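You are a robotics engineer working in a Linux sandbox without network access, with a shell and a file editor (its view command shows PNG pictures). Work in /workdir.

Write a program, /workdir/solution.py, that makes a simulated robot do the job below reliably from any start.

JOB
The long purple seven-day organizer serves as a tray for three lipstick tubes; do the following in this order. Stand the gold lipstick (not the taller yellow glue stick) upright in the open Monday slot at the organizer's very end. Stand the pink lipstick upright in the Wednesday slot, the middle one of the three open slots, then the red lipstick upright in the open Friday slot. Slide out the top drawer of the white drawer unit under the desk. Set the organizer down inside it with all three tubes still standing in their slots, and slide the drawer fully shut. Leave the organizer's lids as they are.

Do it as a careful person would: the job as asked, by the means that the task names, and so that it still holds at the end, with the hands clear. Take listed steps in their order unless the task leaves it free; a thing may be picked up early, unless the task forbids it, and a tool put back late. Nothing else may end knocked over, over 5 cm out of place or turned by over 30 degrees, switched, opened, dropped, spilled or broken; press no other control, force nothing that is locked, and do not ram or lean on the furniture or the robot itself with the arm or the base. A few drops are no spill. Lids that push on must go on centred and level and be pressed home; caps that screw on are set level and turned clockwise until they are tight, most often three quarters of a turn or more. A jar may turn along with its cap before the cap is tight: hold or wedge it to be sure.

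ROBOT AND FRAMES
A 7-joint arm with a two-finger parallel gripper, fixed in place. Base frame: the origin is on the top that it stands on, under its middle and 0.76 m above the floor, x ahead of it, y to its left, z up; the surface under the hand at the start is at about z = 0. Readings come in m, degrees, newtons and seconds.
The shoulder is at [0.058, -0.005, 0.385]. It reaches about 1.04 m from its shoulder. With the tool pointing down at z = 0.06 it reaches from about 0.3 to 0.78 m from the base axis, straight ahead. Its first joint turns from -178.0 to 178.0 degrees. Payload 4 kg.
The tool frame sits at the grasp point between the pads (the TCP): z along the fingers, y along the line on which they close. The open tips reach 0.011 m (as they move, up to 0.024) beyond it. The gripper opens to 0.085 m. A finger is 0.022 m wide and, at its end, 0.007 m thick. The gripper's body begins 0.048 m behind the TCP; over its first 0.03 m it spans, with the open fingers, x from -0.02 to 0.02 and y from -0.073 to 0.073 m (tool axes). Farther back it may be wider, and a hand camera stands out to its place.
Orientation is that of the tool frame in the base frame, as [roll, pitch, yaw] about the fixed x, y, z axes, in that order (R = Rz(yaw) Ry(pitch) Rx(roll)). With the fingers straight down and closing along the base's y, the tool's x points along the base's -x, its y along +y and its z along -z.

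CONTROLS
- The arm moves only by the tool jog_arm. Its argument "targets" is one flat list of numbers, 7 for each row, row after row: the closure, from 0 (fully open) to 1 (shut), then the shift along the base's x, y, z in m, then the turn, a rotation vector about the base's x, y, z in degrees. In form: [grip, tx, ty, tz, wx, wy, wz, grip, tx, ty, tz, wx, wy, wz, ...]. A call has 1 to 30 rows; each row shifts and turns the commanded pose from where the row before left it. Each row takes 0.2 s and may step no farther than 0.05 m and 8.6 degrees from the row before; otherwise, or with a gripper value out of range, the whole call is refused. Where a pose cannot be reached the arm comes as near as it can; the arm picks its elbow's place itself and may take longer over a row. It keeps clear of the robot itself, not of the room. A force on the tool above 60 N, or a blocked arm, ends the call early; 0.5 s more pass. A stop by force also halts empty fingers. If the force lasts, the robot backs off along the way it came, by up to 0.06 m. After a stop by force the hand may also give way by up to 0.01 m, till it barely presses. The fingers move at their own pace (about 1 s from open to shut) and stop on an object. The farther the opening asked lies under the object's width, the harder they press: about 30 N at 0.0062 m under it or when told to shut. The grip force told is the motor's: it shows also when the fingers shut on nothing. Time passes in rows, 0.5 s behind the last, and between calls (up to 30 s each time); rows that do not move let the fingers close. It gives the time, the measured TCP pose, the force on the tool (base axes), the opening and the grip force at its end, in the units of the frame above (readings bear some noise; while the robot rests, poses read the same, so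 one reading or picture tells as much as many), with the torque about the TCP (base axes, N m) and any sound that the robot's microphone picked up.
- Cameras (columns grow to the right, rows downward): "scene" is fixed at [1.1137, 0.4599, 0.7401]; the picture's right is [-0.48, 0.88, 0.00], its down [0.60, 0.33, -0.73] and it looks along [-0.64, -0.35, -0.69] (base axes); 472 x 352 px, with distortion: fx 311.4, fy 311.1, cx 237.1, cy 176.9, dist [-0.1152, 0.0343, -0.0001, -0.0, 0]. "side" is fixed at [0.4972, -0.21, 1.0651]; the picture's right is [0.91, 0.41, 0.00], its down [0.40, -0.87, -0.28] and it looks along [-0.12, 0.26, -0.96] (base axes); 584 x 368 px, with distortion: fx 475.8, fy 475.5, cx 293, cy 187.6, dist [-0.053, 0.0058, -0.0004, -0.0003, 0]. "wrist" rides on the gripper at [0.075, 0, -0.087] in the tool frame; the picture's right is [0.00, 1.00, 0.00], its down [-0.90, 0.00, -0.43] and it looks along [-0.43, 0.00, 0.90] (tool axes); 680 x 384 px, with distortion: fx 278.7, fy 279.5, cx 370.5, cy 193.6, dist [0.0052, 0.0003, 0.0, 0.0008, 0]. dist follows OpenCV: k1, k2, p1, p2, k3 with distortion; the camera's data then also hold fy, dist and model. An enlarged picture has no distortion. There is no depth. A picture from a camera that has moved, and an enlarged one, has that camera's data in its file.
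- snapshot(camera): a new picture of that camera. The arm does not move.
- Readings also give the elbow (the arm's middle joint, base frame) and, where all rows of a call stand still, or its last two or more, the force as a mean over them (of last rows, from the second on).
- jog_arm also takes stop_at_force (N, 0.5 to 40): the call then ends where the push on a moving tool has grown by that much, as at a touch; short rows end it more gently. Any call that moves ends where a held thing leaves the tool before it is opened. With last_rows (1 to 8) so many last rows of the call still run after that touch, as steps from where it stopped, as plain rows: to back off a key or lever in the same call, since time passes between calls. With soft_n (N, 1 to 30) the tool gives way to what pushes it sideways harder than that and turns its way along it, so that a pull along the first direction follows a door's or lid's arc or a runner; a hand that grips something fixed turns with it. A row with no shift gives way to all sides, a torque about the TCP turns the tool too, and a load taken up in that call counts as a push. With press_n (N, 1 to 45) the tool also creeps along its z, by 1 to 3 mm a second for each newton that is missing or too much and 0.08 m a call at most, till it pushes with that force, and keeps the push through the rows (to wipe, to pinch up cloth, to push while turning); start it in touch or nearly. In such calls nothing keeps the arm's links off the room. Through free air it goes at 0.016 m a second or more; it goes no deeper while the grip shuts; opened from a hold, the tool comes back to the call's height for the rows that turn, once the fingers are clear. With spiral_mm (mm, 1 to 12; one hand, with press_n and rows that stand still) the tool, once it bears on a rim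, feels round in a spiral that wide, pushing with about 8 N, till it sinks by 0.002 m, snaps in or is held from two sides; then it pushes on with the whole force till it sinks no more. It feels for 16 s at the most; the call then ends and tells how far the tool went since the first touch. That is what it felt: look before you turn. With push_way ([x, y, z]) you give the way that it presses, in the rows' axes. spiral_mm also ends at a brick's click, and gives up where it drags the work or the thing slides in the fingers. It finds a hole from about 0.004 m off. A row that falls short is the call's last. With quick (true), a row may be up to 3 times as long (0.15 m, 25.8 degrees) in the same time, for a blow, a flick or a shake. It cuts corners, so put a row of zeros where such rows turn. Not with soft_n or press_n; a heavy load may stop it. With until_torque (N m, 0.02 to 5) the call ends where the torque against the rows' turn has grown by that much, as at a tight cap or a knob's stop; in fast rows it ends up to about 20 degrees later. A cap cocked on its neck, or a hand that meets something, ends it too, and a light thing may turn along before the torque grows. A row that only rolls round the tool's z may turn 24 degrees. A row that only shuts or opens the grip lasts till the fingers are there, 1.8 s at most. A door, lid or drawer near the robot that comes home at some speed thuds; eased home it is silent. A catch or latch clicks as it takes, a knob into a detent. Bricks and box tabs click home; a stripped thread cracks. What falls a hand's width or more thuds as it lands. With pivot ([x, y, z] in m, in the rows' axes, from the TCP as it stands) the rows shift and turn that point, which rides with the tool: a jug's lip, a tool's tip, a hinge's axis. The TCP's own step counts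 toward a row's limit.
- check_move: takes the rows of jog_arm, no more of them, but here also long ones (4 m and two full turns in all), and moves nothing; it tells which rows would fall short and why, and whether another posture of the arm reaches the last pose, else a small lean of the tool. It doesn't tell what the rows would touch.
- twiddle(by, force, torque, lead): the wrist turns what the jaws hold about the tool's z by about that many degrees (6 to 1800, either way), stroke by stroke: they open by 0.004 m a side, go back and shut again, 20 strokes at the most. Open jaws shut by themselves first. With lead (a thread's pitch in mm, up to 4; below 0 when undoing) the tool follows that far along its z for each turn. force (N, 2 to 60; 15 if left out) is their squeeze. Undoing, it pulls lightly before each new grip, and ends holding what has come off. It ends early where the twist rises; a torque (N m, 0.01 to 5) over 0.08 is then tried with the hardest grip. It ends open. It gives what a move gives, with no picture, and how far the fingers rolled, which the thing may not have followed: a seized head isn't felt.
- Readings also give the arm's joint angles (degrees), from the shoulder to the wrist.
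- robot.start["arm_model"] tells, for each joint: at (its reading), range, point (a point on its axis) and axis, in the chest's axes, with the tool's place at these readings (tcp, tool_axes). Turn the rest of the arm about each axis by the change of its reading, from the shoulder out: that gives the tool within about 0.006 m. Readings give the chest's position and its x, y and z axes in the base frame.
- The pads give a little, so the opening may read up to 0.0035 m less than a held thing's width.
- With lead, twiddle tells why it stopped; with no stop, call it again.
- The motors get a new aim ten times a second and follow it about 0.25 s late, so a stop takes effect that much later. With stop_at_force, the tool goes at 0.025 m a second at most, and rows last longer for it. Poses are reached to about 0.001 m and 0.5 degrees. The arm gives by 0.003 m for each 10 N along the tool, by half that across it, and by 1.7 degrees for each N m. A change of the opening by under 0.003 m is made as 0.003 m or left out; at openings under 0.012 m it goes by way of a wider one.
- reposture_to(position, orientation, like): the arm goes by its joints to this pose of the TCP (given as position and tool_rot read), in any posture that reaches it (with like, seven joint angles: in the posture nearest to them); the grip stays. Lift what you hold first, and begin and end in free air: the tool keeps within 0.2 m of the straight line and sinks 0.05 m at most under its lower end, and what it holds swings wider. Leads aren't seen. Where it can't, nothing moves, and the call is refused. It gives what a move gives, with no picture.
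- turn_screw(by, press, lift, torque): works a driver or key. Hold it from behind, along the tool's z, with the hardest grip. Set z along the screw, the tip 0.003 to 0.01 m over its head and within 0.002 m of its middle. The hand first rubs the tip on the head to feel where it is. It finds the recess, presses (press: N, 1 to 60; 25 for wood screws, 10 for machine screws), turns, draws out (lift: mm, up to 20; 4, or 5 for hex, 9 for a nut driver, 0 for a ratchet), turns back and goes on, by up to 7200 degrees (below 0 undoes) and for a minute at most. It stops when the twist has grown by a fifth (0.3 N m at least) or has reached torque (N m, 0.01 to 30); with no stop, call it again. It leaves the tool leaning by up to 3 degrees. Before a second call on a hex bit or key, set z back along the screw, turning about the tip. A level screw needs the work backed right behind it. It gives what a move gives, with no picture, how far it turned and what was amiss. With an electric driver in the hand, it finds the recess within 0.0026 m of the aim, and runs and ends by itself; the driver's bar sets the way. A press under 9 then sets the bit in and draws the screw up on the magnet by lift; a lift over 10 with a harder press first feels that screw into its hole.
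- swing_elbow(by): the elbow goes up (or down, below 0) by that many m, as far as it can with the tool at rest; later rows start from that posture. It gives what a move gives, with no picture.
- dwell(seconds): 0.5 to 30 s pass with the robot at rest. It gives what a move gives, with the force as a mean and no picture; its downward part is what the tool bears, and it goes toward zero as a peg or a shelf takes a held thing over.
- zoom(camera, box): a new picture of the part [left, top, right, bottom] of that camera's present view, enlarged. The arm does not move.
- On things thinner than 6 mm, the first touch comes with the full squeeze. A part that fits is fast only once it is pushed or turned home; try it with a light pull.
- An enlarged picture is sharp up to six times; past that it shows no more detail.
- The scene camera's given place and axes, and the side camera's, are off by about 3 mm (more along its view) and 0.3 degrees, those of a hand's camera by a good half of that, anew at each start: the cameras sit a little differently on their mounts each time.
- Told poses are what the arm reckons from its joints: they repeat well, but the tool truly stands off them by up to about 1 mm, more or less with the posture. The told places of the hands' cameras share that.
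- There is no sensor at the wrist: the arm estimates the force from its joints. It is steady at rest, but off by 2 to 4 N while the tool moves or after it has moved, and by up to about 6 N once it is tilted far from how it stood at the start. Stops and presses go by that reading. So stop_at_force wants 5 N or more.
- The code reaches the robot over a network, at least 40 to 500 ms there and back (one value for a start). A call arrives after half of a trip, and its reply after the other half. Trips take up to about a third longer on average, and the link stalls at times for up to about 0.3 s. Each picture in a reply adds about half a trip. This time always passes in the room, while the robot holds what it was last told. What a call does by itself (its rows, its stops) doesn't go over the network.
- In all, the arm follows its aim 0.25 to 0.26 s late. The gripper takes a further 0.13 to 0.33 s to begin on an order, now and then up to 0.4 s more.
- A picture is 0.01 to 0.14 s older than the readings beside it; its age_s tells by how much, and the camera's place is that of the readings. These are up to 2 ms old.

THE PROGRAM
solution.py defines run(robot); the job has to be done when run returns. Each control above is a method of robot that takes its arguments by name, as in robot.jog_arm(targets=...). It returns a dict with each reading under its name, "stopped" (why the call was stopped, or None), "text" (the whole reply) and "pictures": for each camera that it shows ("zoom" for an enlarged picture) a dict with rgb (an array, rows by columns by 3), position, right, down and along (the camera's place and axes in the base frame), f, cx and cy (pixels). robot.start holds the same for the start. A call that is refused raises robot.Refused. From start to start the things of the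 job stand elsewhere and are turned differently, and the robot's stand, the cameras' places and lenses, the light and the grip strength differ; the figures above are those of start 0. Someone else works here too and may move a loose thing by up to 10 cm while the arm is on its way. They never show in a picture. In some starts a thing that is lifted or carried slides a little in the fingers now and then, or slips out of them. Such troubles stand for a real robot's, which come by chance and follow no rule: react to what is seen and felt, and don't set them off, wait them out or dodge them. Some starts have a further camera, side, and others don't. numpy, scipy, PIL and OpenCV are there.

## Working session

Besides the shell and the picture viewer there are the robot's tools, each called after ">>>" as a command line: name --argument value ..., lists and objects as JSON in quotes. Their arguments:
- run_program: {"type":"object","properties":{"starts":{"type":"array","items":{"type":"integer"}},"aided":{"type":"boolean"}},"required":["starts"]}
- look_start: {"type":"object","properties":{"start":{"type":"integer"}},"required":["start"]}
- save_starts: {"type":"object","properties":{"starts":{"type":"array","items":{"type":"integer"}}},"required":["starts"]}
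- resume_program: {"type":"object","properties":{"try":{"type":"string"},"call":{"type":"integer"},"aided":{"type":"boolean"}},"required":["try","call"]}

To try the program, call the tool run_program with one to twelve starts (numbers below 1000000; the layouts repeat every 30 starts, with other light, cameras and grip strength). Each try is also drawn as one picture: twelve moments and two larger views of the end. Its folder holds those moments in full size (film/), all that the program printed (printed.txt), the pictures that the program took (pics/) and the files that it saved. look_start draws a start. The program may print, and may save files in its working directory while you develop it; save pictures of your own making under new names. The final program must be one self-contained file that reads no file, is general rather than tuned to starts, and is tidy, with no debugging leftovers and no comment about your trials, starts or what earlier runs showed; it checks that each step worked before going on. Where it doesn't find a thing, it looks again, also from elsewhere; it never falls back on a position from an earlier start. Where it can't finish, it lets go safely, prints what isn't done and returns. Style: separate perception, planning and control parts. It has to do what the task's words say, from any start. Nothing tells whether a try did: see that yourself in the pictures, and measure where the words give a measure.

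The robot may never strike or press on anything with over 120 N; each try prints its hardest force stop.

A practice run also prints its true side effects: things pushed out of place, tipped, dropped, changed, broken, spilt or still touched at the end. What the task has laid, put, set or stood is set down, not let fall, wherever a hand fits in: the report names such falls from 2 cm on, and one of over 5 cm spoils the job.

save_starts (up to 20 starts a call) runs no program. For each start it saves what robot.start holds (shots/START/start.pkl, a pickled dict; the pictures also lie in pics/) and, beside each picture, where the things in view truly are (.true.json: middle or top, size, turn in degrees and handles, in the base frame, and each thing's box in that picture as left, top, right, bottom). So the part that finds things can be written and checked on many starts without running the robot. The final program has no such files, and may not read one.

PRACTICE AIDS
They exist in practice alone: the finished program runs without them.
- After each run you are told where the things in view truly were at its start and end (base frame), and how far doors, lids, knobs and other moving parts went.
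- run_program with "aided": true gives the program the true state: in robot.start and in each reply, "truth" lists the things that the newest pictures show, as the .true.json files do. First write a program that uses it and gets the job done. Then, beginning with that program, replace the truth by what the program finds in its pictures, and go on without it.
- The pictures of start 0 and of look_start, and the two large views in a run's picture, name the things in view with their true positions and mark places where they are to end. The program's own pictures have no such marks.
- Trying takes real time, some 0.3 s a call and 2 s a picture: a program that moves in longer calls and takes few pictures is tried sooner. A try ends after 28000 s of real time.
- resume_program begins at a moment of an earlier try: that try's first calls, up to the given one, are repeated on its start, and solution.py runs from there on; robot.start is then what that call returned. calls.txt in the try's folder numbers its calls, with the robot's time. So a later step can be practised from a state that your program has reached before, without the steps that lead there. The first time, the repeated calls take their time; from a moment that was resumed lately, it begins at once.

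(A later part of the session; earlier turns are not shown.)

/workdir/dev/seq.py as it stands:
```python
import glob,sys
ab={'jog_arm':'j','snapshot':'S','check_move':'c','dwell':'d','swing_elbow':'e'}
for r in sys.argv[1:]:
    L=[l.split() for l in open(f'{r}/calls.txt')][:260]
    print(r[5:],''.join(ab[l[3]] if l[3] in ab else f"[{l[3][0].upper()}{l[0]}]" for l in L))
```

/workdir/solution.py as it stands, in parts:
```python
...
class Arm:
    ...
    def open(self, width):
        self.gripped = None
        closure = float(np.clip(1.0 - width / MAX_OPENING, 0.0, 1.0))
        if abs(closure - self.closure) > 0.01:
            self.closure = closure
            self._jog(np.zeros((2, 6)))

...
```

View /tmp/w2421.png

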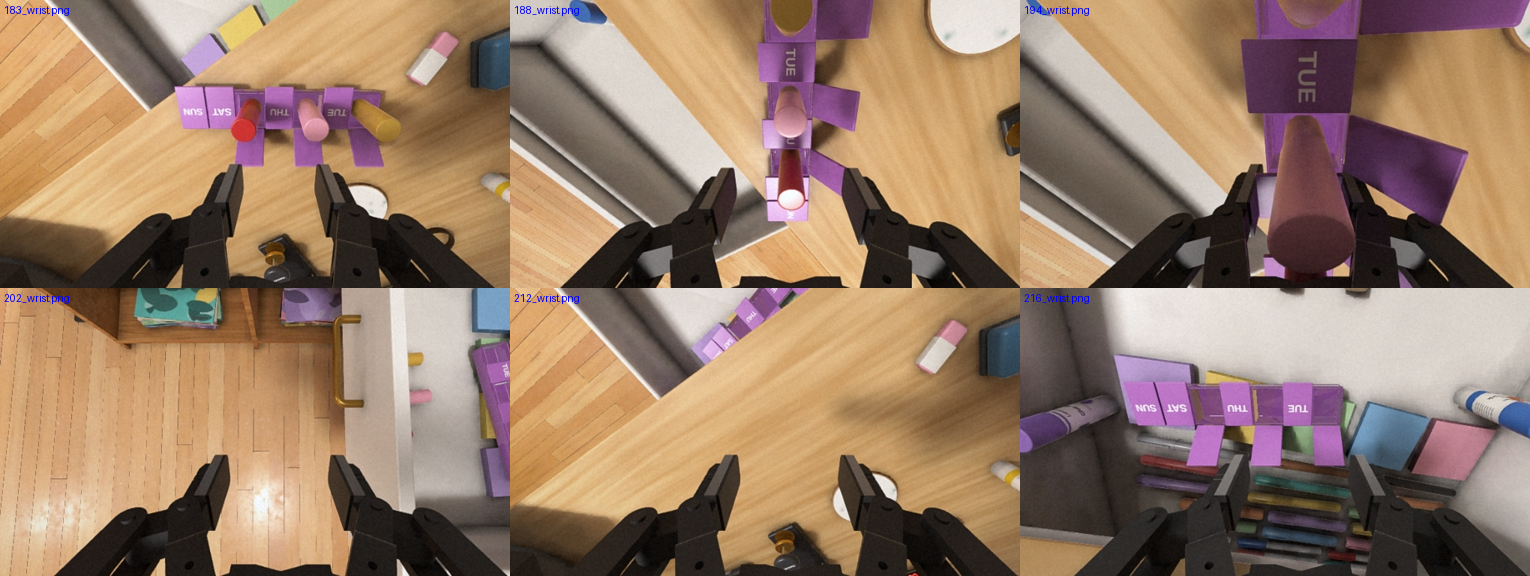

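View /tmp/end_071.png

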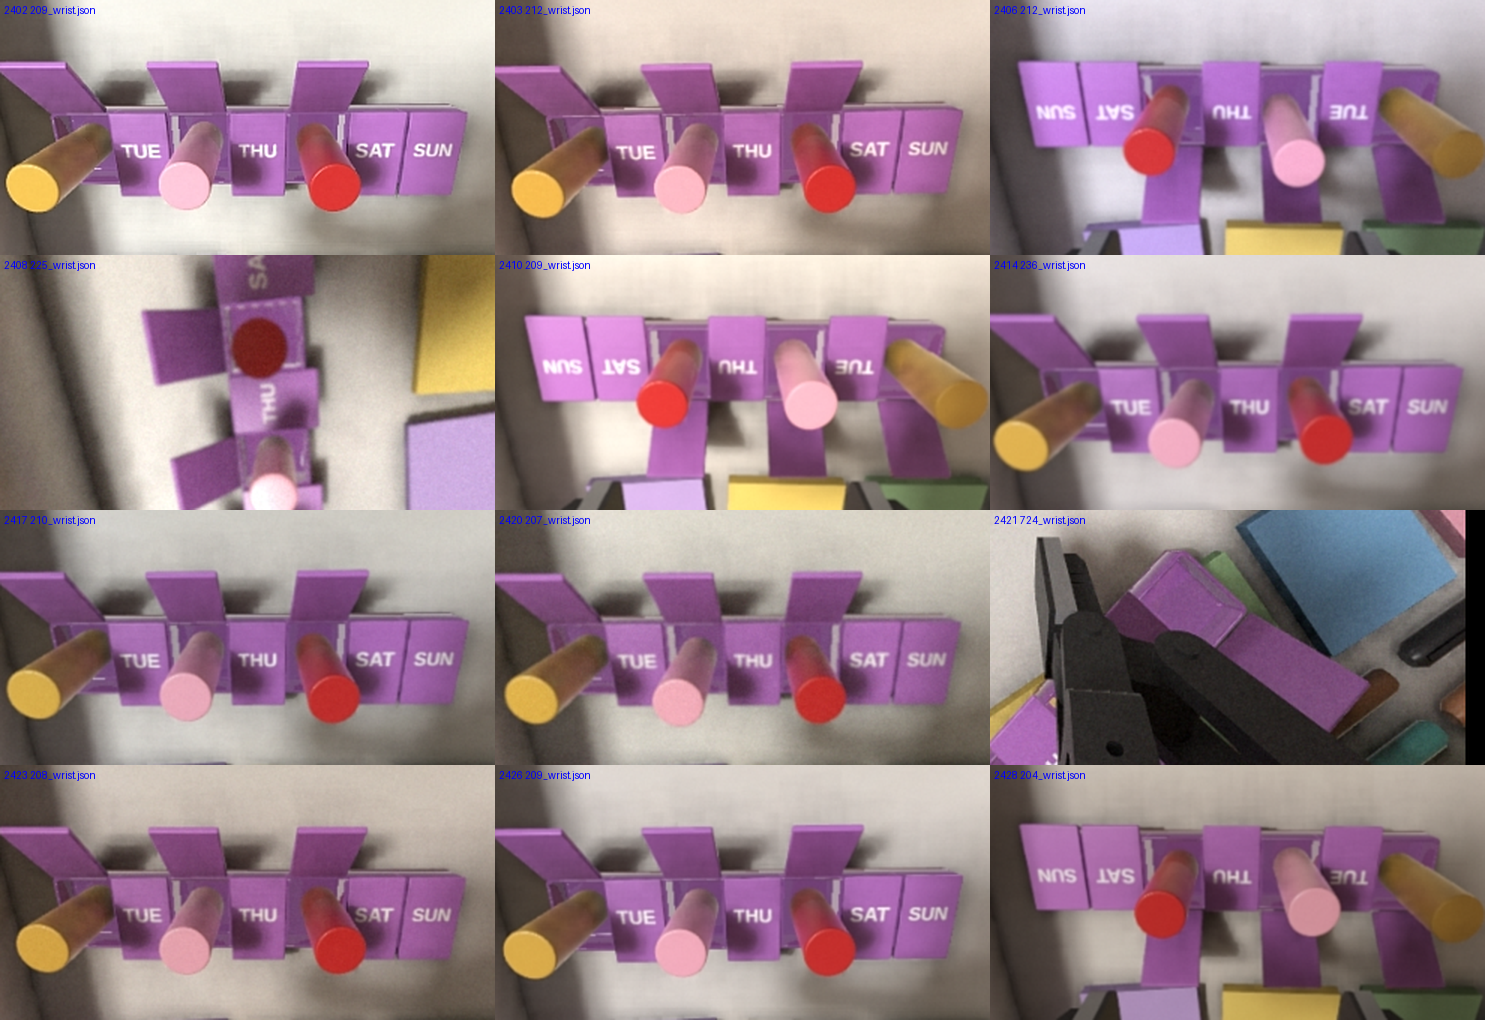

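```bash
cd /workdir && sed -i 's/\[:260\]//' dev/seq.py && python3 dev/seq.py runs/071_start2421 | cut -c170-; sed -n 1186,1277p solution.py; sed -n 893,1000p solution.py; python3 - <<'E'
import glob
from PIL import Image, ImageDraw
fs=[f for f in sorted(glob.glob('runs/071_start2421/pics/*_wrist.png')) if int(f.split('/')[-1][:3])>=216][:30]
ims=[Image.open(f).convert('RGB').resize((283,160)) for f in fs]
W=Image.new('RGB',(283*6,160*((len(ims)+5)//6)))
for i,(f,t) in enumerate(zip(fs,ims)):
    ImageDraw.Draw(t).text((4,4),f.split('/')[-1][:3],fill=(0,0,255)); W.paste(t,(283*(i%6),160*(i//6)))
W.save('/tmp/w2421.png')
E
```

```text
50]cjjSjcjjSjjjjSjdjjjjSjjjj[R176]cjjScjjScjjScjjS[Z193]cjjjS[Z199]jjjj[R204]jjjSjSjSjjj[R216]jjSjSjSSScccccccjjS[Z236]cccccdjjjSjjjj[R251]cjjSjjjj[R260]jjSjSjSjjj[R271]jjSjSjSSScccccccjjS[Z291]cccccdjjjSjjjj[R306]cjjSjjjj[R315]jjSjSjSSScccccccjjS[Z335]cccccdjjjSjjjj[R350]cjjSjjjj[R359]jjSjSjSSScjjS[Z373]cjjjS[Z379]djjjjSjjjj[R390]cjjSjjjj[R399]jjSjSjSSScjjS[Z413]cjjjS[Z419]djjjjSjjjj[R430]cjjSjjjj[R439]jjSjSjSjjj[R450]jjSjSjSSScccccccjjS[Z470]cccccdjjjSjjjj[R485]cjjSjjjj[R494]jjSjSjSjjj[R505]jjSjSjSSScccccccjjS[Z525]cccccdjjjSjjjj[R540]cjjSjjjj[R549]jjSjSjSSScjjS[Z563]cjjjS[Z569]djjjjSjjjj[R580]cjjSjjjj[R589]jjSjSjSjjj[R600]jjSjSjSSScccccccjjS[Z620]cccccdjjjSjjjj[R635]cjjSjjjj[R644]jjSjSjSjjj[R655]jjSjSjSSScccccccjjS[Z675]cccccdj
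        axes = Rotation.from_euler("xyz", self.reading["tool_rot"], degrees=True).as_matrix()
        return Pose(self.reading["position"], axes)

    @property
    def width(self):
        return self.reading["gripper_width"]

    @property
    def push(self):
        return np.array(self.reading["ft_force"])

    @property
    def holding(self):
        return bool(self.gripped and abs(self.width - self.gripped) < 0.004 and self.reading["finger_force"] > 6)

    def _targets(self, rows):
        return [float(value) for row in rows for value in (self.closure, *row)]

    def _jog(self, rows, **options):
        """Run the rows; returns why they stopped early, or None."""
        for part in np.array_split(rows, int(np.ceil(len(rows) / 30))):
            self.reading = self.robot.jog_arm(targets=self._targets(part), **options)
            if self.reading["stopped"]:
                break
        return self.reading["stopped"]

    def reaches(self, *goals):
        legs = zip((self.aim,) + goals, goals)
        poses = [self.aim] + [between(a, b, share) for a, b in legs for share in (0.25, 0.5, 0.75, 1.0)]
        return "fall short" not in self.robot.check_move(targets=self._targets(rows_through(poses)))["text"]

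    def move(self, goal, speed=0.2, loaded=False, **options):
        """Head straight for the goal (m/s); returns why the move stopped early, or None.

        A loaded arm lags behind its aim, so the aim is kept for the next move.
        """
        steps = rows_through([between(self.aim, goal, share) for share in np.linspace(0, 1, 5)])
        seconds = 4 * max(np.linalg.norm(steps[:, :3], axis=1).max() / speed,
                          np.linalg.norm(steps[:, 3:], axis=1).max() / min(38.0, 300 * speed))
        count = int(np.ceil(seconds / 0.2)) + (2 if seconds > 0.2 else 1)
        paces = np.minimum(np.minimum(np.arange(count) + 1, count - np.arange(count)), 3) / 3
        if paces.sum() < seconds / 0.2:
            paces = np.insert(paces, count // 2, 1.0)
        shares = np.r_[0, np.cumsum(paces)] / paces.sum()
        stopped = self._jog(rows_through([between(self.aim, goal, share) for share in shares]), **options)
        self.aim = goal if loaded and not stopped else self.pose
        return stopped

    def go(self, goal, speed=0.2, **options):
        """Move to the goal and make sure that the tool is there, still with what it held."""
        distance, angle = self.aim.gap(goal)
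        stopped = (distance > 0.0007 or angle > 0.5) and self.move(goal, speed, **options)
        self.check_hold()
        distance, angle = self.pose.gap(goal)
        if stopped or distance > 0.006 or angle > 3:
            raise Trouble(f"the hand did not get to {goal.p.round(3)}: {stopped or 'it fell short'}")

    def touch_down(self, depth):
        """Lower what is held until it rests on something; returns whether it does."""
        stopped = self.move(self.aim.shifted(-depth * UP), 0.012, stop_at_force=6)
        self.check_hold()
        return bool(stopped)

    def check_hold(self):
        if self.gripped and not self.holding:
            raise Trouble("the fingers have lost what they held")

    def reposture(self, goal, joints):
        """Go to a pose by the joints, into the posture nearest to the given one; returns whether there is a way."""
        orientation = Rotation.from_matrix(goal.R).as_euler("xyz", degrees=True).tolist()
        try:
            self.reading = self.robot.reposture_to(position=goal.p.tolist(), orientation=orientation, like=joints)
        except self.robot.Refused:
            return False
        self.aim = self.pose
        return True

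    def open(self, width):
        self.gripped = None
        closure = float(np.clip(1.0 - width / MAX_OPENING, 0.0, 1.0))
        if abs(closure - self.closure) > 0.01:
            self.closure = closure
            self._jog(np.zeros((2, 6)))

    def grip(self, width, squeeze=0.012):
        """Close on a thing of that width and make sure that it is between the fingers."""
        self.open(width - squeeze)
        self.gripped = width
        if not self.holding:
            raise Trouble(f"the fingers closed to {self.width:.3f} m instead of {width:.3f} m")

    def wait(self, seconds):


class Room:
    """What the hand keeps clear of: the ground, solid points, and clutter that may or may not be there."""

    def __init__(self, solid, clutter, ground):
        self.solid, self.clutter, self.ground = solid, clutter, ground

    @staticmethod
    def _gaps(tool, boxes, points):
        local = tool.local(points)
        local = local[np.all((local > boxes[..., 0].min(0) - 0.03) & (local < boxes[..., 1].max(0) + 0.03), 1)]
        outside = np.maximum(boxes[:, None, :, 0] - local, local - boxes[:, None, :, 1]).clip(0)
        return np.sqrt((outside ** 2).sum(2).min(0))

    def risk(self, tools, boxes, margin=0.012):
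        """0 if the boxes have the margin to spare in all the poses, infinite if they would touch something."""
        corners = np.vstack([box(*ranges) for ranges in boxes])
        behind_tips = corners[:, 2] < -0.045
        least, crowd = margin, 0
        for tool in tools:
            points = tool.apply(corners)
            heights = points[:, 2] - self.ground(points)
            least = min(self._gaps(tool, boxes, self.solid).min(initial=least), heights[behind_tips].min())
            if least < 0.001 or heights.min() < 0:
                return np.inf
            crowd = max(crowd, np.sum((1 - self._gaps(tool, boxes, self.clutter) / margin).clip(0) ** 2))
        return 6.0 * (1 - least / margin) ** 2 + 1.5 * np.sqrt(crowd)


# ------------------------------------------------------------------ planning: poses and routes

# Where to grip a tube, best first: how far from its foot, and where on the pads (across and along them).
GRIP_PLACES = [(height, across, out) for across, out in ((0, 0.012), (0, 0.018), (0.007, 0.014), (-0.007, 0.014))
               for height in (0.046, 0.056, 0.037, 0.064, 0.028)]
TUBE_OPENINGS, RELEASE_OPENING, TUBE_SQUEEZE = (0.05, 0.04, 0.033, 0.029), 0.034, 0.008
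TRAY_OPENING, TRAY_GRIP_WIDTH = 0.066, 0.046


def strain(tool):
    """How awkward a pose is for the arm; infinite out of its range."""
    wrist = tool.apply([0, 0, -WRIST_TO_TCP])
    span = np.hypot(np.hypot(*wrist[:2]) - SHOULDER_OUT, wrist[2] - SHOULDER_Z)
    spare = min(span - WRIST_NEAREST, WRIST_FARTHEST - span)
    if spare < 0 or abs(tool.roll) > 145:
        return np.inf
    return 50 * max(0.0, 0.025 - spare) + (tool.roll / 130) ** 4


def ranked(options):
    """The plans of (cost, plan) pairs that can be done, cheapest first."""
    return [plan for cost, plan in sorted(options, key=lambda option: option[0]) if np.isfinite(cost)]


def descent(tool):
    return [tool.shifted(height * UP) for height in (0.0, 0.015, 0.035, 0.06)]


def between(here, goal, share):
    """A pose on the straight way; the hand turns the way round that keeps the last joint in range."""
    spin = goal.roll - here.roll + wrap(bearing(goal.p) - bearing(here.p))
    part = here.toward(Pose(goal.p, turn(UP, -spin) @ goal.R), share)
    return Pose(part.p, turn(UP, share * spin) @ part.R)


def route(room, here, goal, boxes):
    """Waypoints up, across and down, crossing as low as leaves room to spare."""
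    options = []
    for z in max(here.p[2], goal.p[2]) + np.arange(0.0, 0.45, 0.02):
        first, second = (Pose([*pose.p[:2], z], pose.R) for pose in (here, goal))
        distance, angle = first.gap(second)
        shares = np.linspace(0, 1, 3 + int(distance / 0.02 + angle / 10))
        risk = room.risk([between(first, second, share) for share in shares], boxes, margin=0.025)
        corners = [corner for corner, end in ((first, here), (second, goal)) if z > end.p[2] + 0.003]
        options.append((risk + 25 * z, corners + [goal]))
        if risk == 0 or z > 0.3:
            break
    return min(reversed(options), key=lambda option: option[0])[1]


def home_poses(near):
    """Poses high in the air, clear of the stand's post, each with mid-range joint angles that reach it."""
    nearest = float(np.clip(bearing(near), -40.0, 60.0))
    return [(Pose(0.5 * heading(way) + 0.35 * UP, tool_axes(way)), [way, 23.0, 0.0, 86.0, 0.0, 71.0, 0.0])
            for way in (nearest, nearest / 2, 20.0)]


def camera_at(eye, yaw, lean=0.0):
    """The tool pose that puts the hand's camera at a point."""
    axes = tool_axes(yaw, lean)
    return Pose(eye - axes @ CAMERA_PLACE, axes)


def lookouts(focus):
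    """Tool poses high over the desk, far enough apart to tell depth."""
    way, radius = bearing(focus), np.clip(np.hypot(*focus[:2]), 0.55, 0.7)
    return [camera_at((radius + ahead) * heading(way) + aside * heading(way + 90) + 0.45 * UP, way, 20.0)
            for ahead, aside in ((-0.04, 0.1), (-0.06, -0.1), (-0.24, 0.0))]


def close_views(room, here, point, yaws, leans):
    """Tool poses that show a point from near by, best first. With a lean of 15 the camera is right over it."""
    options = []
    for yaw, lean, height in itertools.product(yaws, leans, (0.24, 0.28)):
        tool = camera_at(point + (0.065 - 0.005 * lean) * heading(yaw) + height * UP, yaw, lean)
        effort = lean / 15 + 25 * height + abs(tool.roll - here.roll) / 120 + strain(tool)
        options.append((effort + room.risk([tool], hand_boxes(MAX_OPENING)), tool))
    return ranked(options)
```

View /tmp/w2421.png

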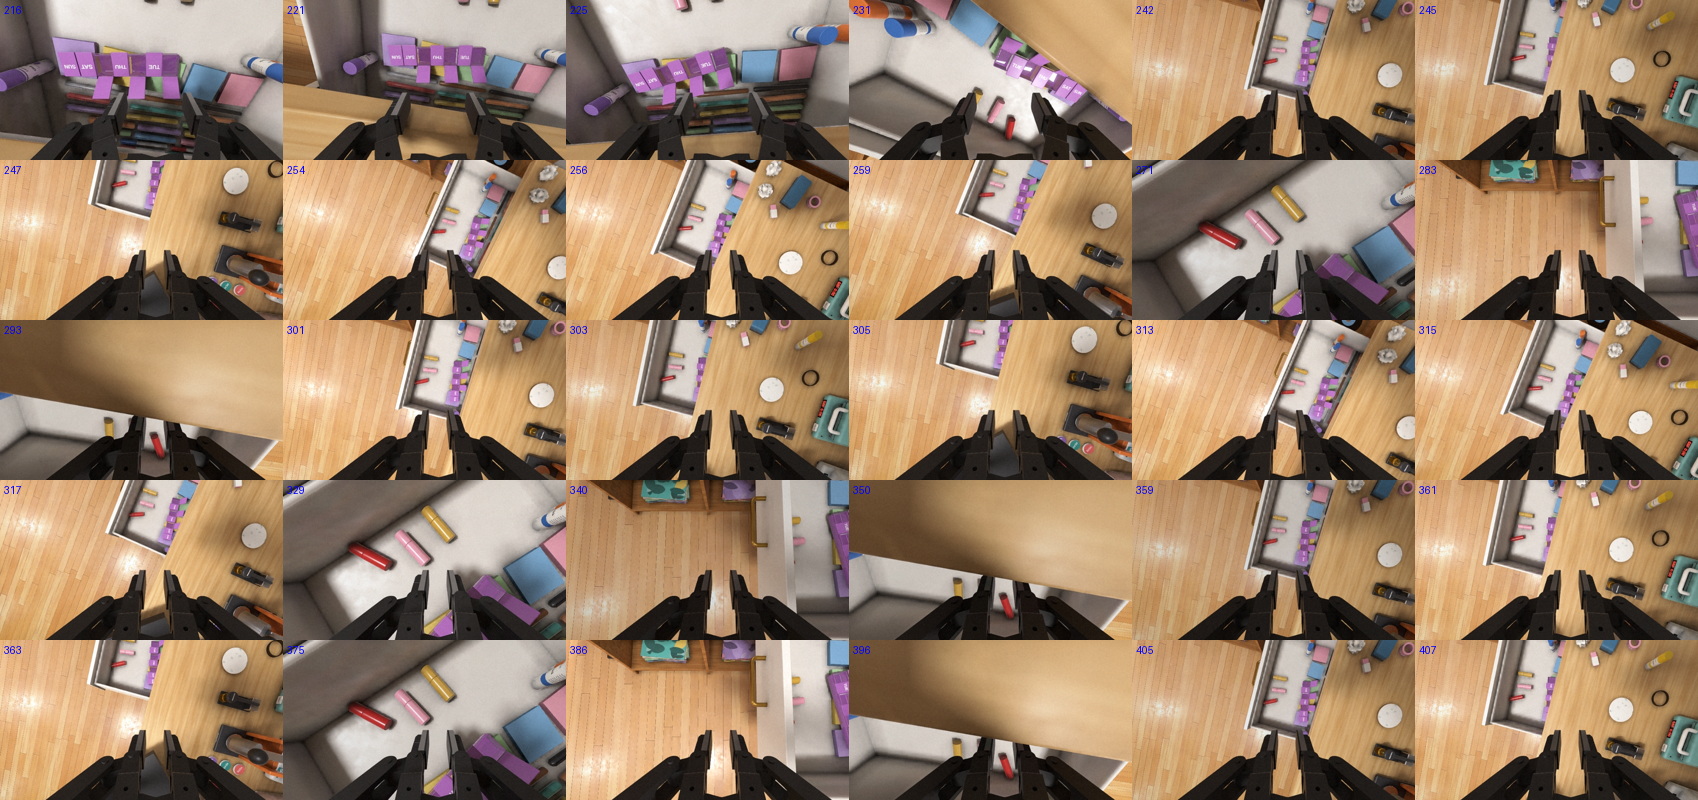

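```bash
cd /workdir && python3 dev/seq.py runs/055_start906 | cut -c150-260; python3 - <<'E'
import glob
from PIL import Image, ImageDraw
fs=[f for f in sorted(glob.glob('runs/055_start906/pics/*_wrist.png')) if int(f.split('/')[-1][:3])>=190][:9]
ims=[Image.open(f).convert('RGB').resize((510,288)) for f in fs]
W=Image.new('RGB',(510*3,288*((len(ims)+2)//3)))
for i,(f,t) in enumerate(zip(fs,ims)):
    ImageDraw.Draw(t).text((4,4),f.split('/')[-1],fill=(0,0,255)); W.paste(t,(510*(i%3),288*(i//3)))
W.save('/tmp/w906.png')
E
sed -n 1003,1165p solution.py; sed -n 873,892p solution.py; sed -n 428,479p solution.py; sed -n 1326,1362p solution.py; sed -n 194,233p solution.py
```

```text
jjjjjjjjSjSjjjj[R149]cjjSjcjjSjjjjSjdjjjjSjjjj[R175]cjjSjjjj[R184]jjjSjSjSSScjjSdjjjSjjjj[R208]cjjSjjjj[R217]jj
def off_ground(room, tool):
    """The tool pose, raised as far as the finger tips need to clear the ground when they hold a tube."""
    tips = tool.apply(box((-FINGER_WIDTH / 2, FINGER_WIDTH / 2), (-0.025, 0.025), [tip_reach(2 * TUBE_RADIUS)]))
    return tool.shifted(max(0.0, room.ground(tool.p) + 0.002 - tips[:, 2].min()) * UP)


def tube_grip(room, tube, angle, swing, place=GRIP_PLACES[0]):
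    """The tool pose that grips a tube from its cap's end, turned about its axis and swung away from it."""
    axis, (height, across, out) = tube.R[:, 2], place
    y = turn(axis, angle) @ tube.R[:, 1]
    z = turn(y, swing) @ -axis
    axes = np.column_stack([np.cross(y, z), y, z])
    return off_ground(room, Pose(tube.apply([0, 0, height]) - axes @ [across, 0, out], axes))


def tube_grips(world, colour):
    """(tool pose, opening) pairs for a tube, best first. Those that can go on to its slot are preferred."""
    room, tube, slot = world.room(colour), world.tubes()[colour], slot_floor(world.tray, SLOTS[colour])
    swings = (0, 15, -15, 30, -30, 45, -45, 60, -60, 75, -75, 90, -90)
    options = []
    for choice, place in enumerate(GRIP_PLACES):
        if min([cost for cost, _ in options], default=np.inf) < 3 + choice:
            break
        for angle, swing in itertools.product(range(0, 360, 15), swings):
            tool = tube_grip(room, tube, angle, swing, place)
            skew = abs(tool.R[2, 1])
            if skew > 0.4 or tool.tilt < (130 if tube.tilt > 50 else 145):
                continue
            at_slot = Pose(slot + 0.1 * UP, tool_axes(bearing(slot), abs(swing)))
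            cost = strain(tool) + min(strain(at_slot), 8.0) + abs(swing) / 15 + (swing / 45) ** 4
            cost += 30 * max(0.0, skew - 0.15) + (3 + 0.5 * choice) * (choice > 0)
            cost += room.risk([tool], hand_boxes(2 * TUBE_RADIUS), margin=0.003)
            for rank, opening in enumerate(TUBE_OPENINGS if np.isfinite(cost) else ()):
                risk = room.risk(descent(tool), hand_boxes(opening))
                options.append((cost + 0.4 * rank + risk, (tool, opening)))
                if risk == 0:
                    break
    return ranked(options)


def next_tube(world):
    """The tube to move next. One that has fallen on the organizer goes first, or a seated one that hems it in."""
    strays, tubes = world.strays(), world.tubes()
    if not strays:
        return world.waiting()[0]
    neighbours = sorted(world.seated, key=lambda colour: tubes[colour].gap(tubes[strays[0]])[0])
    return next((colour for colour in strays + neighbours if tube_grips(world, colour)), strays[0])


def slant_cost(room, tube):
    """How hard it is to take a lying tube at half a right angle, from where it can be stood up."""
    tube = Pose(tube.p, axes_along(tube.R[:, 2]))
    tools = [tube_grip(room, tube, angle, swing) for angle in (0, 180) for swing in (45, -45)]
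    costs = [strain(tool.shifted(0.06 * UP)) + strain(tool) + room.risk([tool], hand_boxes(TUBE_OPENINGS[1]), 0.025)
             for tool in tools if tool.tilt > 90]
    return min(costs + [20.0])


def is_firm_grip(grip):
    """Whether a tube sits deep and straight enough in the fingers to be stood between the open lids."""
    return grip.tilt > 143 and grip.apply([0, 0, TUBE_LENGTH])[2] < -0.005


def standing(tool, grip, foot):
    """The tool pose that holds the tube upright with its foot at a point; `grip` is the tube in the tool frame."""
    tube = tool @ grip
    return Pose(foot, tube.R if tube.tilt < 7 else turn_onto(tube.R[:, 2], UP) @ tube.R) @ grip.inverse()


def set_downs(room, tool, point, dislike):
    """(cost, tool pose) for each turn of a releasing pose about the upright through a point."""
    tools = [Pose(point, turn(UP, angle)) @ tool.shifted(-point) for angle in range(0, 360, 15)]
    return [(strain(tool) + dislike(tool) + room.risk(descent(tool), hand_boxes(RELEASE_OPENING)), tool)
            for tool in tools if np.isfinite(strain(tool))]


def slot_poses(room, tool, grip, tray, day):
    """Ways to stand the held tube in a slot. The camera sees the organizer best from a long side."""
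    foot = slot_floor(tray, day)
    return ranked(set_downs(room, standing(tool, grip, foot), foot, lambda pose: 2 * abs(pose.R[:, 0] @ tray.R[:, 0])))


def free_spots(room, edge, near):
    """A few places on the desk's top with much free space around them."""
    steps = np.arange(-0.3, 0.301, 0.03)
    spots = near * [1, 1, 0] + box(steps, steps, [0.0])
    spots = spots[(edge.local(spots)[:, 1] < -0.08) & (abs(np.linalg.norm(spots, axis=1) - 0.53) < 0.15)]
    space = cKDTree(np.vstack([room.solid, room.clutter])).query(spots + 0.02 * UP)[0]
    costs = np.linalg.norm(spots - near * [1, 1, 0], axis=1) - 6 * np.minimum(space, 0.09)
    return spots[np.argsort(np.where(space > 0.03, costs, np.inf))[:6]]


def aside_poses(room, edge, tool, grip):
    """Ways to put the held tube on the desk for a better grip: standing, or else lying within easy reach."""
    tube, stand, lay = tool @ grip, [], []
    for spot in free_spots(room, edge, tool.p):
        stand += set_downs(room, standing(tool, grip, spot), spot, lambda pose: 0.0)
        if tube.tilt > 50:
            level = Pose(spot + TUBE_RADIUS * UP, turn_onto(tube.R[:, 2], tube.R[:, 2] * [1, 1, 0]) @ tube.R)
            flat = level.nudged([0, 0, -TUBE_LENGTH / 2, 0, 0, 0]) @ grip.inverse()
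            lay += set_downs(room, off_ground(room, flat), spot, lambda pose: slant_cost(room, pose @ grip))
    return ranked(stand)[:10] + ranked(lay)[:10]


def tray_grips(room, tray):
    """Tool poses that straddle the organizer at its middle, between two tubes and two open lids."""
    tools = [Pose(tray.apply([0, -0.002, 0.024]), tool_axes(tray.yaw + flip)) for flip in (0, 180)]
    return ranked((strain(tool) + abs(tool.roll) / 90 + room.risk(descent(tool), hand_boxes(TRAY_OPENING)), tool)
                  for tool in tools)


def lid_sweep(tray):
    """Waypoints on which one open finger's tip sweeps the Thursday lid down onto its catch."""
    axes = tool_axes(min((tray.yaw, tray.yaw + 180), key=lambda yaw: abs(wrap(yaw - bearing(tray.p)))))
    return [Pose(tray.apply([0, y + TRAY_OPENING / 2, z + tip_reach(TRAY_OPENING)]), axes)
            for y, z in ((-0.005, 0.1), (-0.005, 0.064), (-0.009, 0.05), (-0.009, 0.02))]


def pushing_way(point):
    """The way to aim for a push straight down, since the arm yields outward as well as up."""
    return -UP - 0.6 * (SHOULDER_Z - point[2]) / (np.hypot(*point[:2]) - SHOULDER_OUT) * heading(bearing(point))


def front_views(edge, near):
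    """Tool poses that look back at what is under the desk's edge."""
    foot = edge.apply([edge.local(near)[0], 0.2, 0.24])
    tools = [camera_at(foot + step * along_edge(edge), bearing(edge.R[:, 1])) for step in (0.0, -0.1, 0.1, -0.25)]
    return [tool for tool in tools if np.isfinite(strain(tool))]


def drawer_view(room, opening, drawer, out):
    """The tool pose that looks down `out` in front of the handle, from higher up where things are in the way."""
    eyes = [drawer.at(-0.12, out + 0.4 * rise, 0.28 + rise) for rise in np.arange(0.0, 0.13, 0.02)]
    tools = [camera_at(eye, bearing(drawer.along), 30.0) for eye in eyes]
    return min(tools, key=lambda tool: room.risk([tool], hand_boxes(opening), margin=0.025))


def handle_grip(drawer):
    """The way in to the handle, ending at the grip; the hand slants along the desk to stay in reach."""
    z = -np.cos(np.radians(44)) * drawer.out - np.sin(np.radians(44)) * UP
    y = np.cross(z, drawer.along)
    axes = turn(y, 54) @ np.column_stack([drawer.along, y, z])
    grip = Pose(drawer.at(-0.025, 0, 0) - 0.008 * axes[:, 2], axes)
    near = grip.shifted(-0.06 * z - 0.02 * drawer.along)
    return near.shifted(0.13 * UP + 0.05 * drawer.out - 0.04 * drawer.along), near, grip


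def rim_grip(drawer):
    """The way in to the upper rim of the drawer's front, ending at the grip."""
    point = drawer.at(-0.13, -HANDLE_STANDOFF - FRONT_THICKNESS / 2, RIM_Z - 0.002)
    grip = Pose(point, tool_axes(bearing(drawer.along), 20.0))
    return grip.shifted(0.12 * UP + 0.03 * drawer.out), grip.shifted(0.04 * UP), grip


def drawer_spots(drawer):
    """Poses for the organizer on the open drawer's floor, best first."""
    return [Pose(drawer.at(along, out, DRAWER_FLOOR_Z), turn(UP, bearing(drawer.along)))
            for along in (-0.1, -0.05, 0.0, 0.05) for out in (-0.175, -0.155)]


# ------------------------------------------------------------------ control: the arm and the cameras

class Trouble(Exception):
    def load(self):
        """Points of what the hand carries, in the tool frame, or None."""
        return self.held and self.grip.apply(TRAY_POINTS if self.held == "tray" else TUBE_POINTS)

    def room(self, without=None):
        """The obstacles for the hand, leaving out what it holds or is about to take."""
        without = without or self.held
        tubes = self.loose if without == "tray" else self.tubes()
        solid = [tube.apply(TUBE_POINTS) for colour, tube in tubes.items() if colour != without]
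        if self.tray and without != "tray":
            solid.append(self.tray.apply(TRAY_POINTS))
        if self.drawer:
            solid.append(self.drawer.walls())
        return Room(np.vstack(solid + [np.zeros((0, 3))]), self.clutter, self.ground)


def hand_boxes(opening, load=None):
    """The hand's boxes in the tool frame, and one more around the points of a load."""
    around_load = [] if load is None else [np.column_stack([load.min(0), load.max(0)])]
    return np.array(finger_boxes(opening) + HAND_BOXES + around_load)
def blobs(mask, least):
    """Pixels (column, row) of the mask's connected parts with at least so many pixels, largest first."""
    count, labels, stats, _ = cv2.connectedComponentsWithStats(mask.astype(np.uint8))
    order = sorted(range(1, count), key=lambda k: -stats[k, cv2.CC_STAT_AREA])
    return [np.argwhere(labels == k)[:, ::-1] for k in order if stats[k, cv2.CC_STAT_AREA] >= least]


def before_tray(view):
    """The pixels where a finger or a tube may hide the organizer."""
    tubes = sum(view.colour(name) for name in SLOTS) > 0.5
    return view.fingers | grown(grown(tubes, -2), 3)


def tray_overlap(view, tray, hidden):
    """Overlap, from 0 to 1, of the organizer's silhouette with the purple pixels on and around it."""
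    model = view.silhouette(placed(TRAY, tray))
    around = view.silhouette([tray.apply(box((-0.19, 0.19), (-0.06, 0.08), (0, 0.03)))]) | model
    purple = view.colour("purple") > 0.1
    return (model & purple & ~hidden).sum() / max(((model | purple) & around & ~hidden).sum(), 200)


def find_tray(view, levels, expected=None):
    """The organizer standing on one of the levels, or None."""
    hidden = before_tray(view)
    guesses = [expected] if expected else []
    purple = grown(view.colour("purple") > 0.5, -1) & ~view.fingers
    for pixels, level in itertools.product(blobs(grown(purple, 5), 300)[:2], levels):
        pixels = pixels[purple[pixels[:, 1], pixels[:, 0]]]
        points = view.on_level(pixels, level + TRAY_HEIGHT)
        middle = points.mean(0)
        axis = bearing(np.linalg.eigh(np.cov(points[:, :2].T))[1][:, 1])
        for flip in (0, 180):
            poses = [level_pose(middle[0], middle[1], level, axis + flip + skew).nudged([x, y, 0, 0, 0, 0])
                     for skew in (-12, 0, 12) for x in np.arange(-0.06, 0.061, 0.015) for y in (-0.016, -0.004)]
            guesses.append(max(poses, key=lambda pose: tray_overlap(view, pose, hidden)))
    poses = [fit([view], TRAY, guess, "purple", (0.01, 0.01, 0.003, 0, 0, 6), reach=0.012) for guess in guesses]
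    scores = [tray_overlap(view, pose, hidden) + 0.04 * (guess is expected) for pose, guess in zip(poses, guesses)]
    if max(scores, default=0.0) < 0.62:
        return None
    best = fit([view], TRAY, poses[int(np.argmax(scores))], "purple", (0.005, 0.005, 0.005, 0, 0, 3), reach=0.003)
    return best if agreement(view, TRAY, best, "purple")[0] > 0.45 else None


def held_tray(view, expected):
    """The organizer between the fingers, which may have sagged or tipped since it was at `expected`."""
    hidden = before_tray(view)
    changes = itertools.product(np.arange(0.0, 0.021, 0.004), range(-24, 25, 4))
    guesses = [expected.nudged([0, 0, -sag, 0, tip, 0]) for sag, tip in changes]
    guess = max(guesses, key=lambda pose: tray_overlap(view, pose, hidden))
    return fit([view], TRAY, guess, "purple", (0.003, 0.002, 0.004, 0, 3, 0), reach=0.003)


        return route(self.world.room(), self.arm.aim, goal, hand_boxes(self.arm.width, self.world.load()))

    def travel(self, goal, speed=0.2):
        if np.isinf(self.world.room().risk([goal], hand_boxes(self.arm.width))):
            raise Trouble(f"there is no room for the hand at {goal.p.round(3)}")
        for pose in self.way_to(goal):
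            self.arm.go(pose, speed)

    def straighten(self):
        """Swing the empty hand away from the stand's post, lift it high up and give the arm its plain posture."""
        arm = self.arm
        for home, joints in home_poses(arm.aim.p):
            swung = level_pose(0, 0, max(0.0, 0.25 - arm.aim.p[2]), bearing(home.p) - bearing(arm.aim.p)) @ arm.aim
            for goal in (swung, Pose(home.p, swung.R)):
                for pose in self.way_to(goal):
                    arm.move(pose)
            if arm.reposture(home, joints):
                return
        raise Trouble("the arm finds no way into its plain posture")

    def look_from(self, tool):
        self.travel(tool)
        return self.eye.look()

    def first_in_reach(self, tools, purpose, hover=0.0):
        """The first of the poses that the arm can get to, by way of a stop `hover` above it."""
        for tool in tools[:20]:
            if self.arm.reaches(*self.way_to(tool.shifted(hover * UP)), tool):
                return tool
        raise Trouble(f"there is no clear way to {purpose}")

    def look_at(self, point, yaws, leans=(0, 15, 30)):
        tools = close_views(self.world.room(), self.arm.aim, point, yaws, leans)
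        return self.look_from(self.first_in_reach(tools, "a close look"))

    # -- keeping track of the things

def tip_reach(opening):
    """How far the finger tips stand beyond the TCP."""
    return np.sqrt(0.057 ** 2 - (opening / 2 - 0.005) ** 2) - 0.032


def finger_boxes(opening):
    """Both fingers with their linkage, as (x, y, z) ranges in the tool frame."""
    half, tip = opening / 2, tip_reach(opening)
    right = [((-0.011, 0.011), (half, half + 0.008), (tip - 0.018, tip)),
             ((-0.011, 0.011), (half, half + 0.014), (tip - 0.036, tip - 0.018)),
             ((-0.014, 0.014), (half, half + 0.026), (tip - 0.046, tip - 0.036)),
             ((-0.02, 0.02), (min(half, 0.02), half + 0.034), (-0.05, tip - 0.046)),
             ((-0.02, 0.02), (0.012, max(half + 0.034, 0.06)), (-0.078, -0.048))]
    return right + [(x, (-y[1], -y[0]), z) for x, y, z in right]


HAND_BOXES = [((-0.02, 0.02), (-0.04, 0.04), (-0.078, -0.062)),
              ((-0.038, 0.038), (-0.062, 0.062), (-0.1, -0.078)),
              ((-0.046, 0.046), (-0.046, 0.046), (-0.35, -0.1)),
              ((0.0, 0.097), (-0.018, 0.018), (-0.12, -0.074)),
              ((0.0, 0.085), (-0.048, 0.048), (-0.2, -0.135))]
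TUBE = [rod((0, 0, 0), (0, 0, FOOT_LENGTH), FOOT_RADIUS),
        rod((0, 0, FOOT_LENGTH), (0, 0, TUBE_LENGTH), TUBE_RADIUS)]
TUBE_TOP = [rod((0, 0, TUBE_LENGTH - 0.002), (0, 0, TUBE_LENGTH), TUBE_RADIUS)]
TRAY_BODY = box((-TRAY_HALF_LENGTH, TRAY_HALF_LENGTH), (-TRAY_HALF_WIDTH, TRAY_HALF_WIDTH), (0, TRAY_HEIGHT))
TRAY = [TRAY_BODY] + [lid_piece(day, LID_OPEN * (day in SLOTS.values())) for day in range(-3, 4)]
HANDLE = handle_shape()
TUBE_POINTS = np.vstack([rod((0, 0, z), (0, 0, z + 0.005), TUBE_RADIUS, 12, 0.0)[::2] for z in np.linspace(0, 0.07, 8)])
TRAY_POINTS = np.vstack([dotted(piece) for piece in TRAY])


def slot_floor(tray, day):
    return tray.apply([day * PITCH, 0, SLOT_FLOOR])


def foot_in_slot(tray, colour, tube):
    offset = tray.local(tube.p) - [SLOTS[colour] * PITCH, 0, SLOT_FLOOR]
    return bool(np.all(np.abs(offset) < [0.007, 0.011, 0.009]))

Traceback (most recent call last):
AttributeError: '_idat' object has no attribute 'fileno'

During handling of the above exception, another exception occurred:

Traceback (most recent call last):
  File "<stdin>", line 8, in <module>
ValueError: cannot write empty image
```

View /tmp/w906.png

```text
The path /tmp/w906.png does not exist. Please provide a valid path.
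```

```bash
cd /workdir && ls runs/055_start906 runs/059_start906; df -h . | tail -1; for r in 056 057 058 059; do echo "-- $r"; head -c 600 runs/${r}_start906/printed.txt; done; echo; cat dev/seed.py; cat dev/log.py; ls *.md notes* 2>/dev/null
```

```text
runs/055_start906:
calls.txt
film.png
printed.txt
solution.py

runs/059_start906:
calls.txt
film.png
printed.txt
solution.py
/dev/vda        252G  4.8G   77G   6% /
-- 056
start 257.4 [0.7323, 0.0334, 0.0531] 0.0455 31.2  [0.4] [([0.0, 0.003, 0.016], 3)] 
1 258.9 [0.7239, 0.0625, 0.0531] 0.0455 30.2  [0.4] [([-0.0, 0.003, 0.015], 2)] 
2 260.3 [0.7159, 0.0919, 0.0537] 0.0455 30.8  [0.4] [([-0.0, 0.003, 0.016], 3)] 
3 262.0 [0.707, 0.1227, 0.0526] 0.034 0.1 stopped in row 4: the held thing left the tool; the commande [25.3] [([-0.005, 0.007, 0.043], 0)] 
-- 057
{'name': 'pill organizer', 'centre': [0.735, 0.033, 0.01], 'size': [0.217, 0.04, 0.02], 'yaw': -108.0, 'tilt': 0, 'foot_top_z': [0.0, 0.02]}
grip 0.0461 31.0 [-0.0] ([0.0004, 0.0032, 0.0127], 0) [[-0.031, 0.005, -0.033], [0.032, 0.003, -0.033]]
lift 0.0455 30.6 [0.8] ([-0.0001, 0.0029, 0.0143], 2) [[-0.03, 0.006, -0.032], [0.033, 0.005, -0.031]]
leg 0 0.034 0.0 [14.6] ([-0.0049, 0.012, 0.0447], 0) [[0.025, 0.008, -0.001], [-0.035, 0.011, -0.001]]
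-- 058
grip 0.0461 17.9 [-0.0] ([0.0, 0.0029, 0.0145], 0) [[-0.031, 0.005, -0.032], [0.032, 0.003, -0.032], [0.094, 0.004, -0.032]]
lift 0.0461 17.9 [-0.0] ([0.0003, 0.0033, 0.0146], 0) [[-0.031, 0.005, -0.031], [0.032, 0.003, -0.031], [0.093, 0.003, -0.031]]
leg 3 0.0455 17.6 [1.8] ([-0.0011, 0.0023, 0.0165], 3) [[-0.03, 0.005, -0.03], [0.033, 0.005, -0.028], [0.094, 0.005, -0.025]]
leg 9 0.0455 17.4 [1.8] ([-0.0004, 0.002, 0.0162], 3) [[-0.03, 0.005, -0.03], [0.033, 0.005, -0.028], [0.095, 0.005, -0.025]]
-- 059
grip 0.0461 17.8 [-0.0] ([0.0, 0.0026, 0.0124], 0) [[-0.031, 0.004, -0.034], [0.032, 0.004, -0.034]]
lift 0.0455 18.2 [-0.0] ([-0.0001, 0.0034, 0.0129], 0) [[-0.031, 0.005, -0.033], [0.031, 0.004, -0.033]]
leg 0 0.0455 17.4 [-0.0] ([0.0004, 0.0028, 0.0128], 0) [[-0.031, 0.005, -0.033], [0.032, 0.004, -0.033]]
leg 1 0.0455 17.7 [-0.0] ([-0.0008, 0.0029, 0.0131], 0) [[-0.032, 0.005, -0.032], [0.031, 0.004, -0.033]]
leg 2 0.0455 17.8 [-0.0] ([0.0004, 0.0031, 0.0128], 0) [[-0.031, 0.005, -0.033], [0.032, 0.004, -0.033]]
leg 11 0.0455 17.5 [4.6] ([0.0005, 0.0021, 0.0167], 2) [[-0.028, 0.004, -0.03]
_oi=Job.__init__
def _init(self,r):
    _oi(self,r); w=self.world
    w.drawer=Drawer(level_pose(SEED_X,0.1442,-0.138,0.0)); w.drawer.pulled=0.3
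    w.edge=level_pose(0.6,0.1557,0,0)
    w.tray=level_pose(SEED_X-0.1,0.27,w.drawer.floor,0)
    self.eye.calibrated=True; self.eye.offset=np.array([-1.2,-1,.6])*1e-3
    r.start['pictures']={'wrist':None,'scene':None,'side':None}
Job.__init__=_init
def log(a,tag=''):
    r=a.reading
    known=('time','position','tool_rot','ft_force','wrist_torque','gripper_width','finger_force','joint angles','elbow','chest','joints allow','mean force')
    print(tag,r['time'],r['position'],r['tool_rot'],'F',r['ft_force'],'w',r['gripper_width'],r['finger_force'],np.round(r['joint angles']).astype(int).tolist(),r['stopped'],[l for l in r['text'].split('\n') if not l.startswith(known)],[t['now'] for t in r.get('truth',[]) if 'top drawer' in t['name']])
def print(*a,_p=print):
    with open('log.txt','a') as f: _p(*a,file=f)
```

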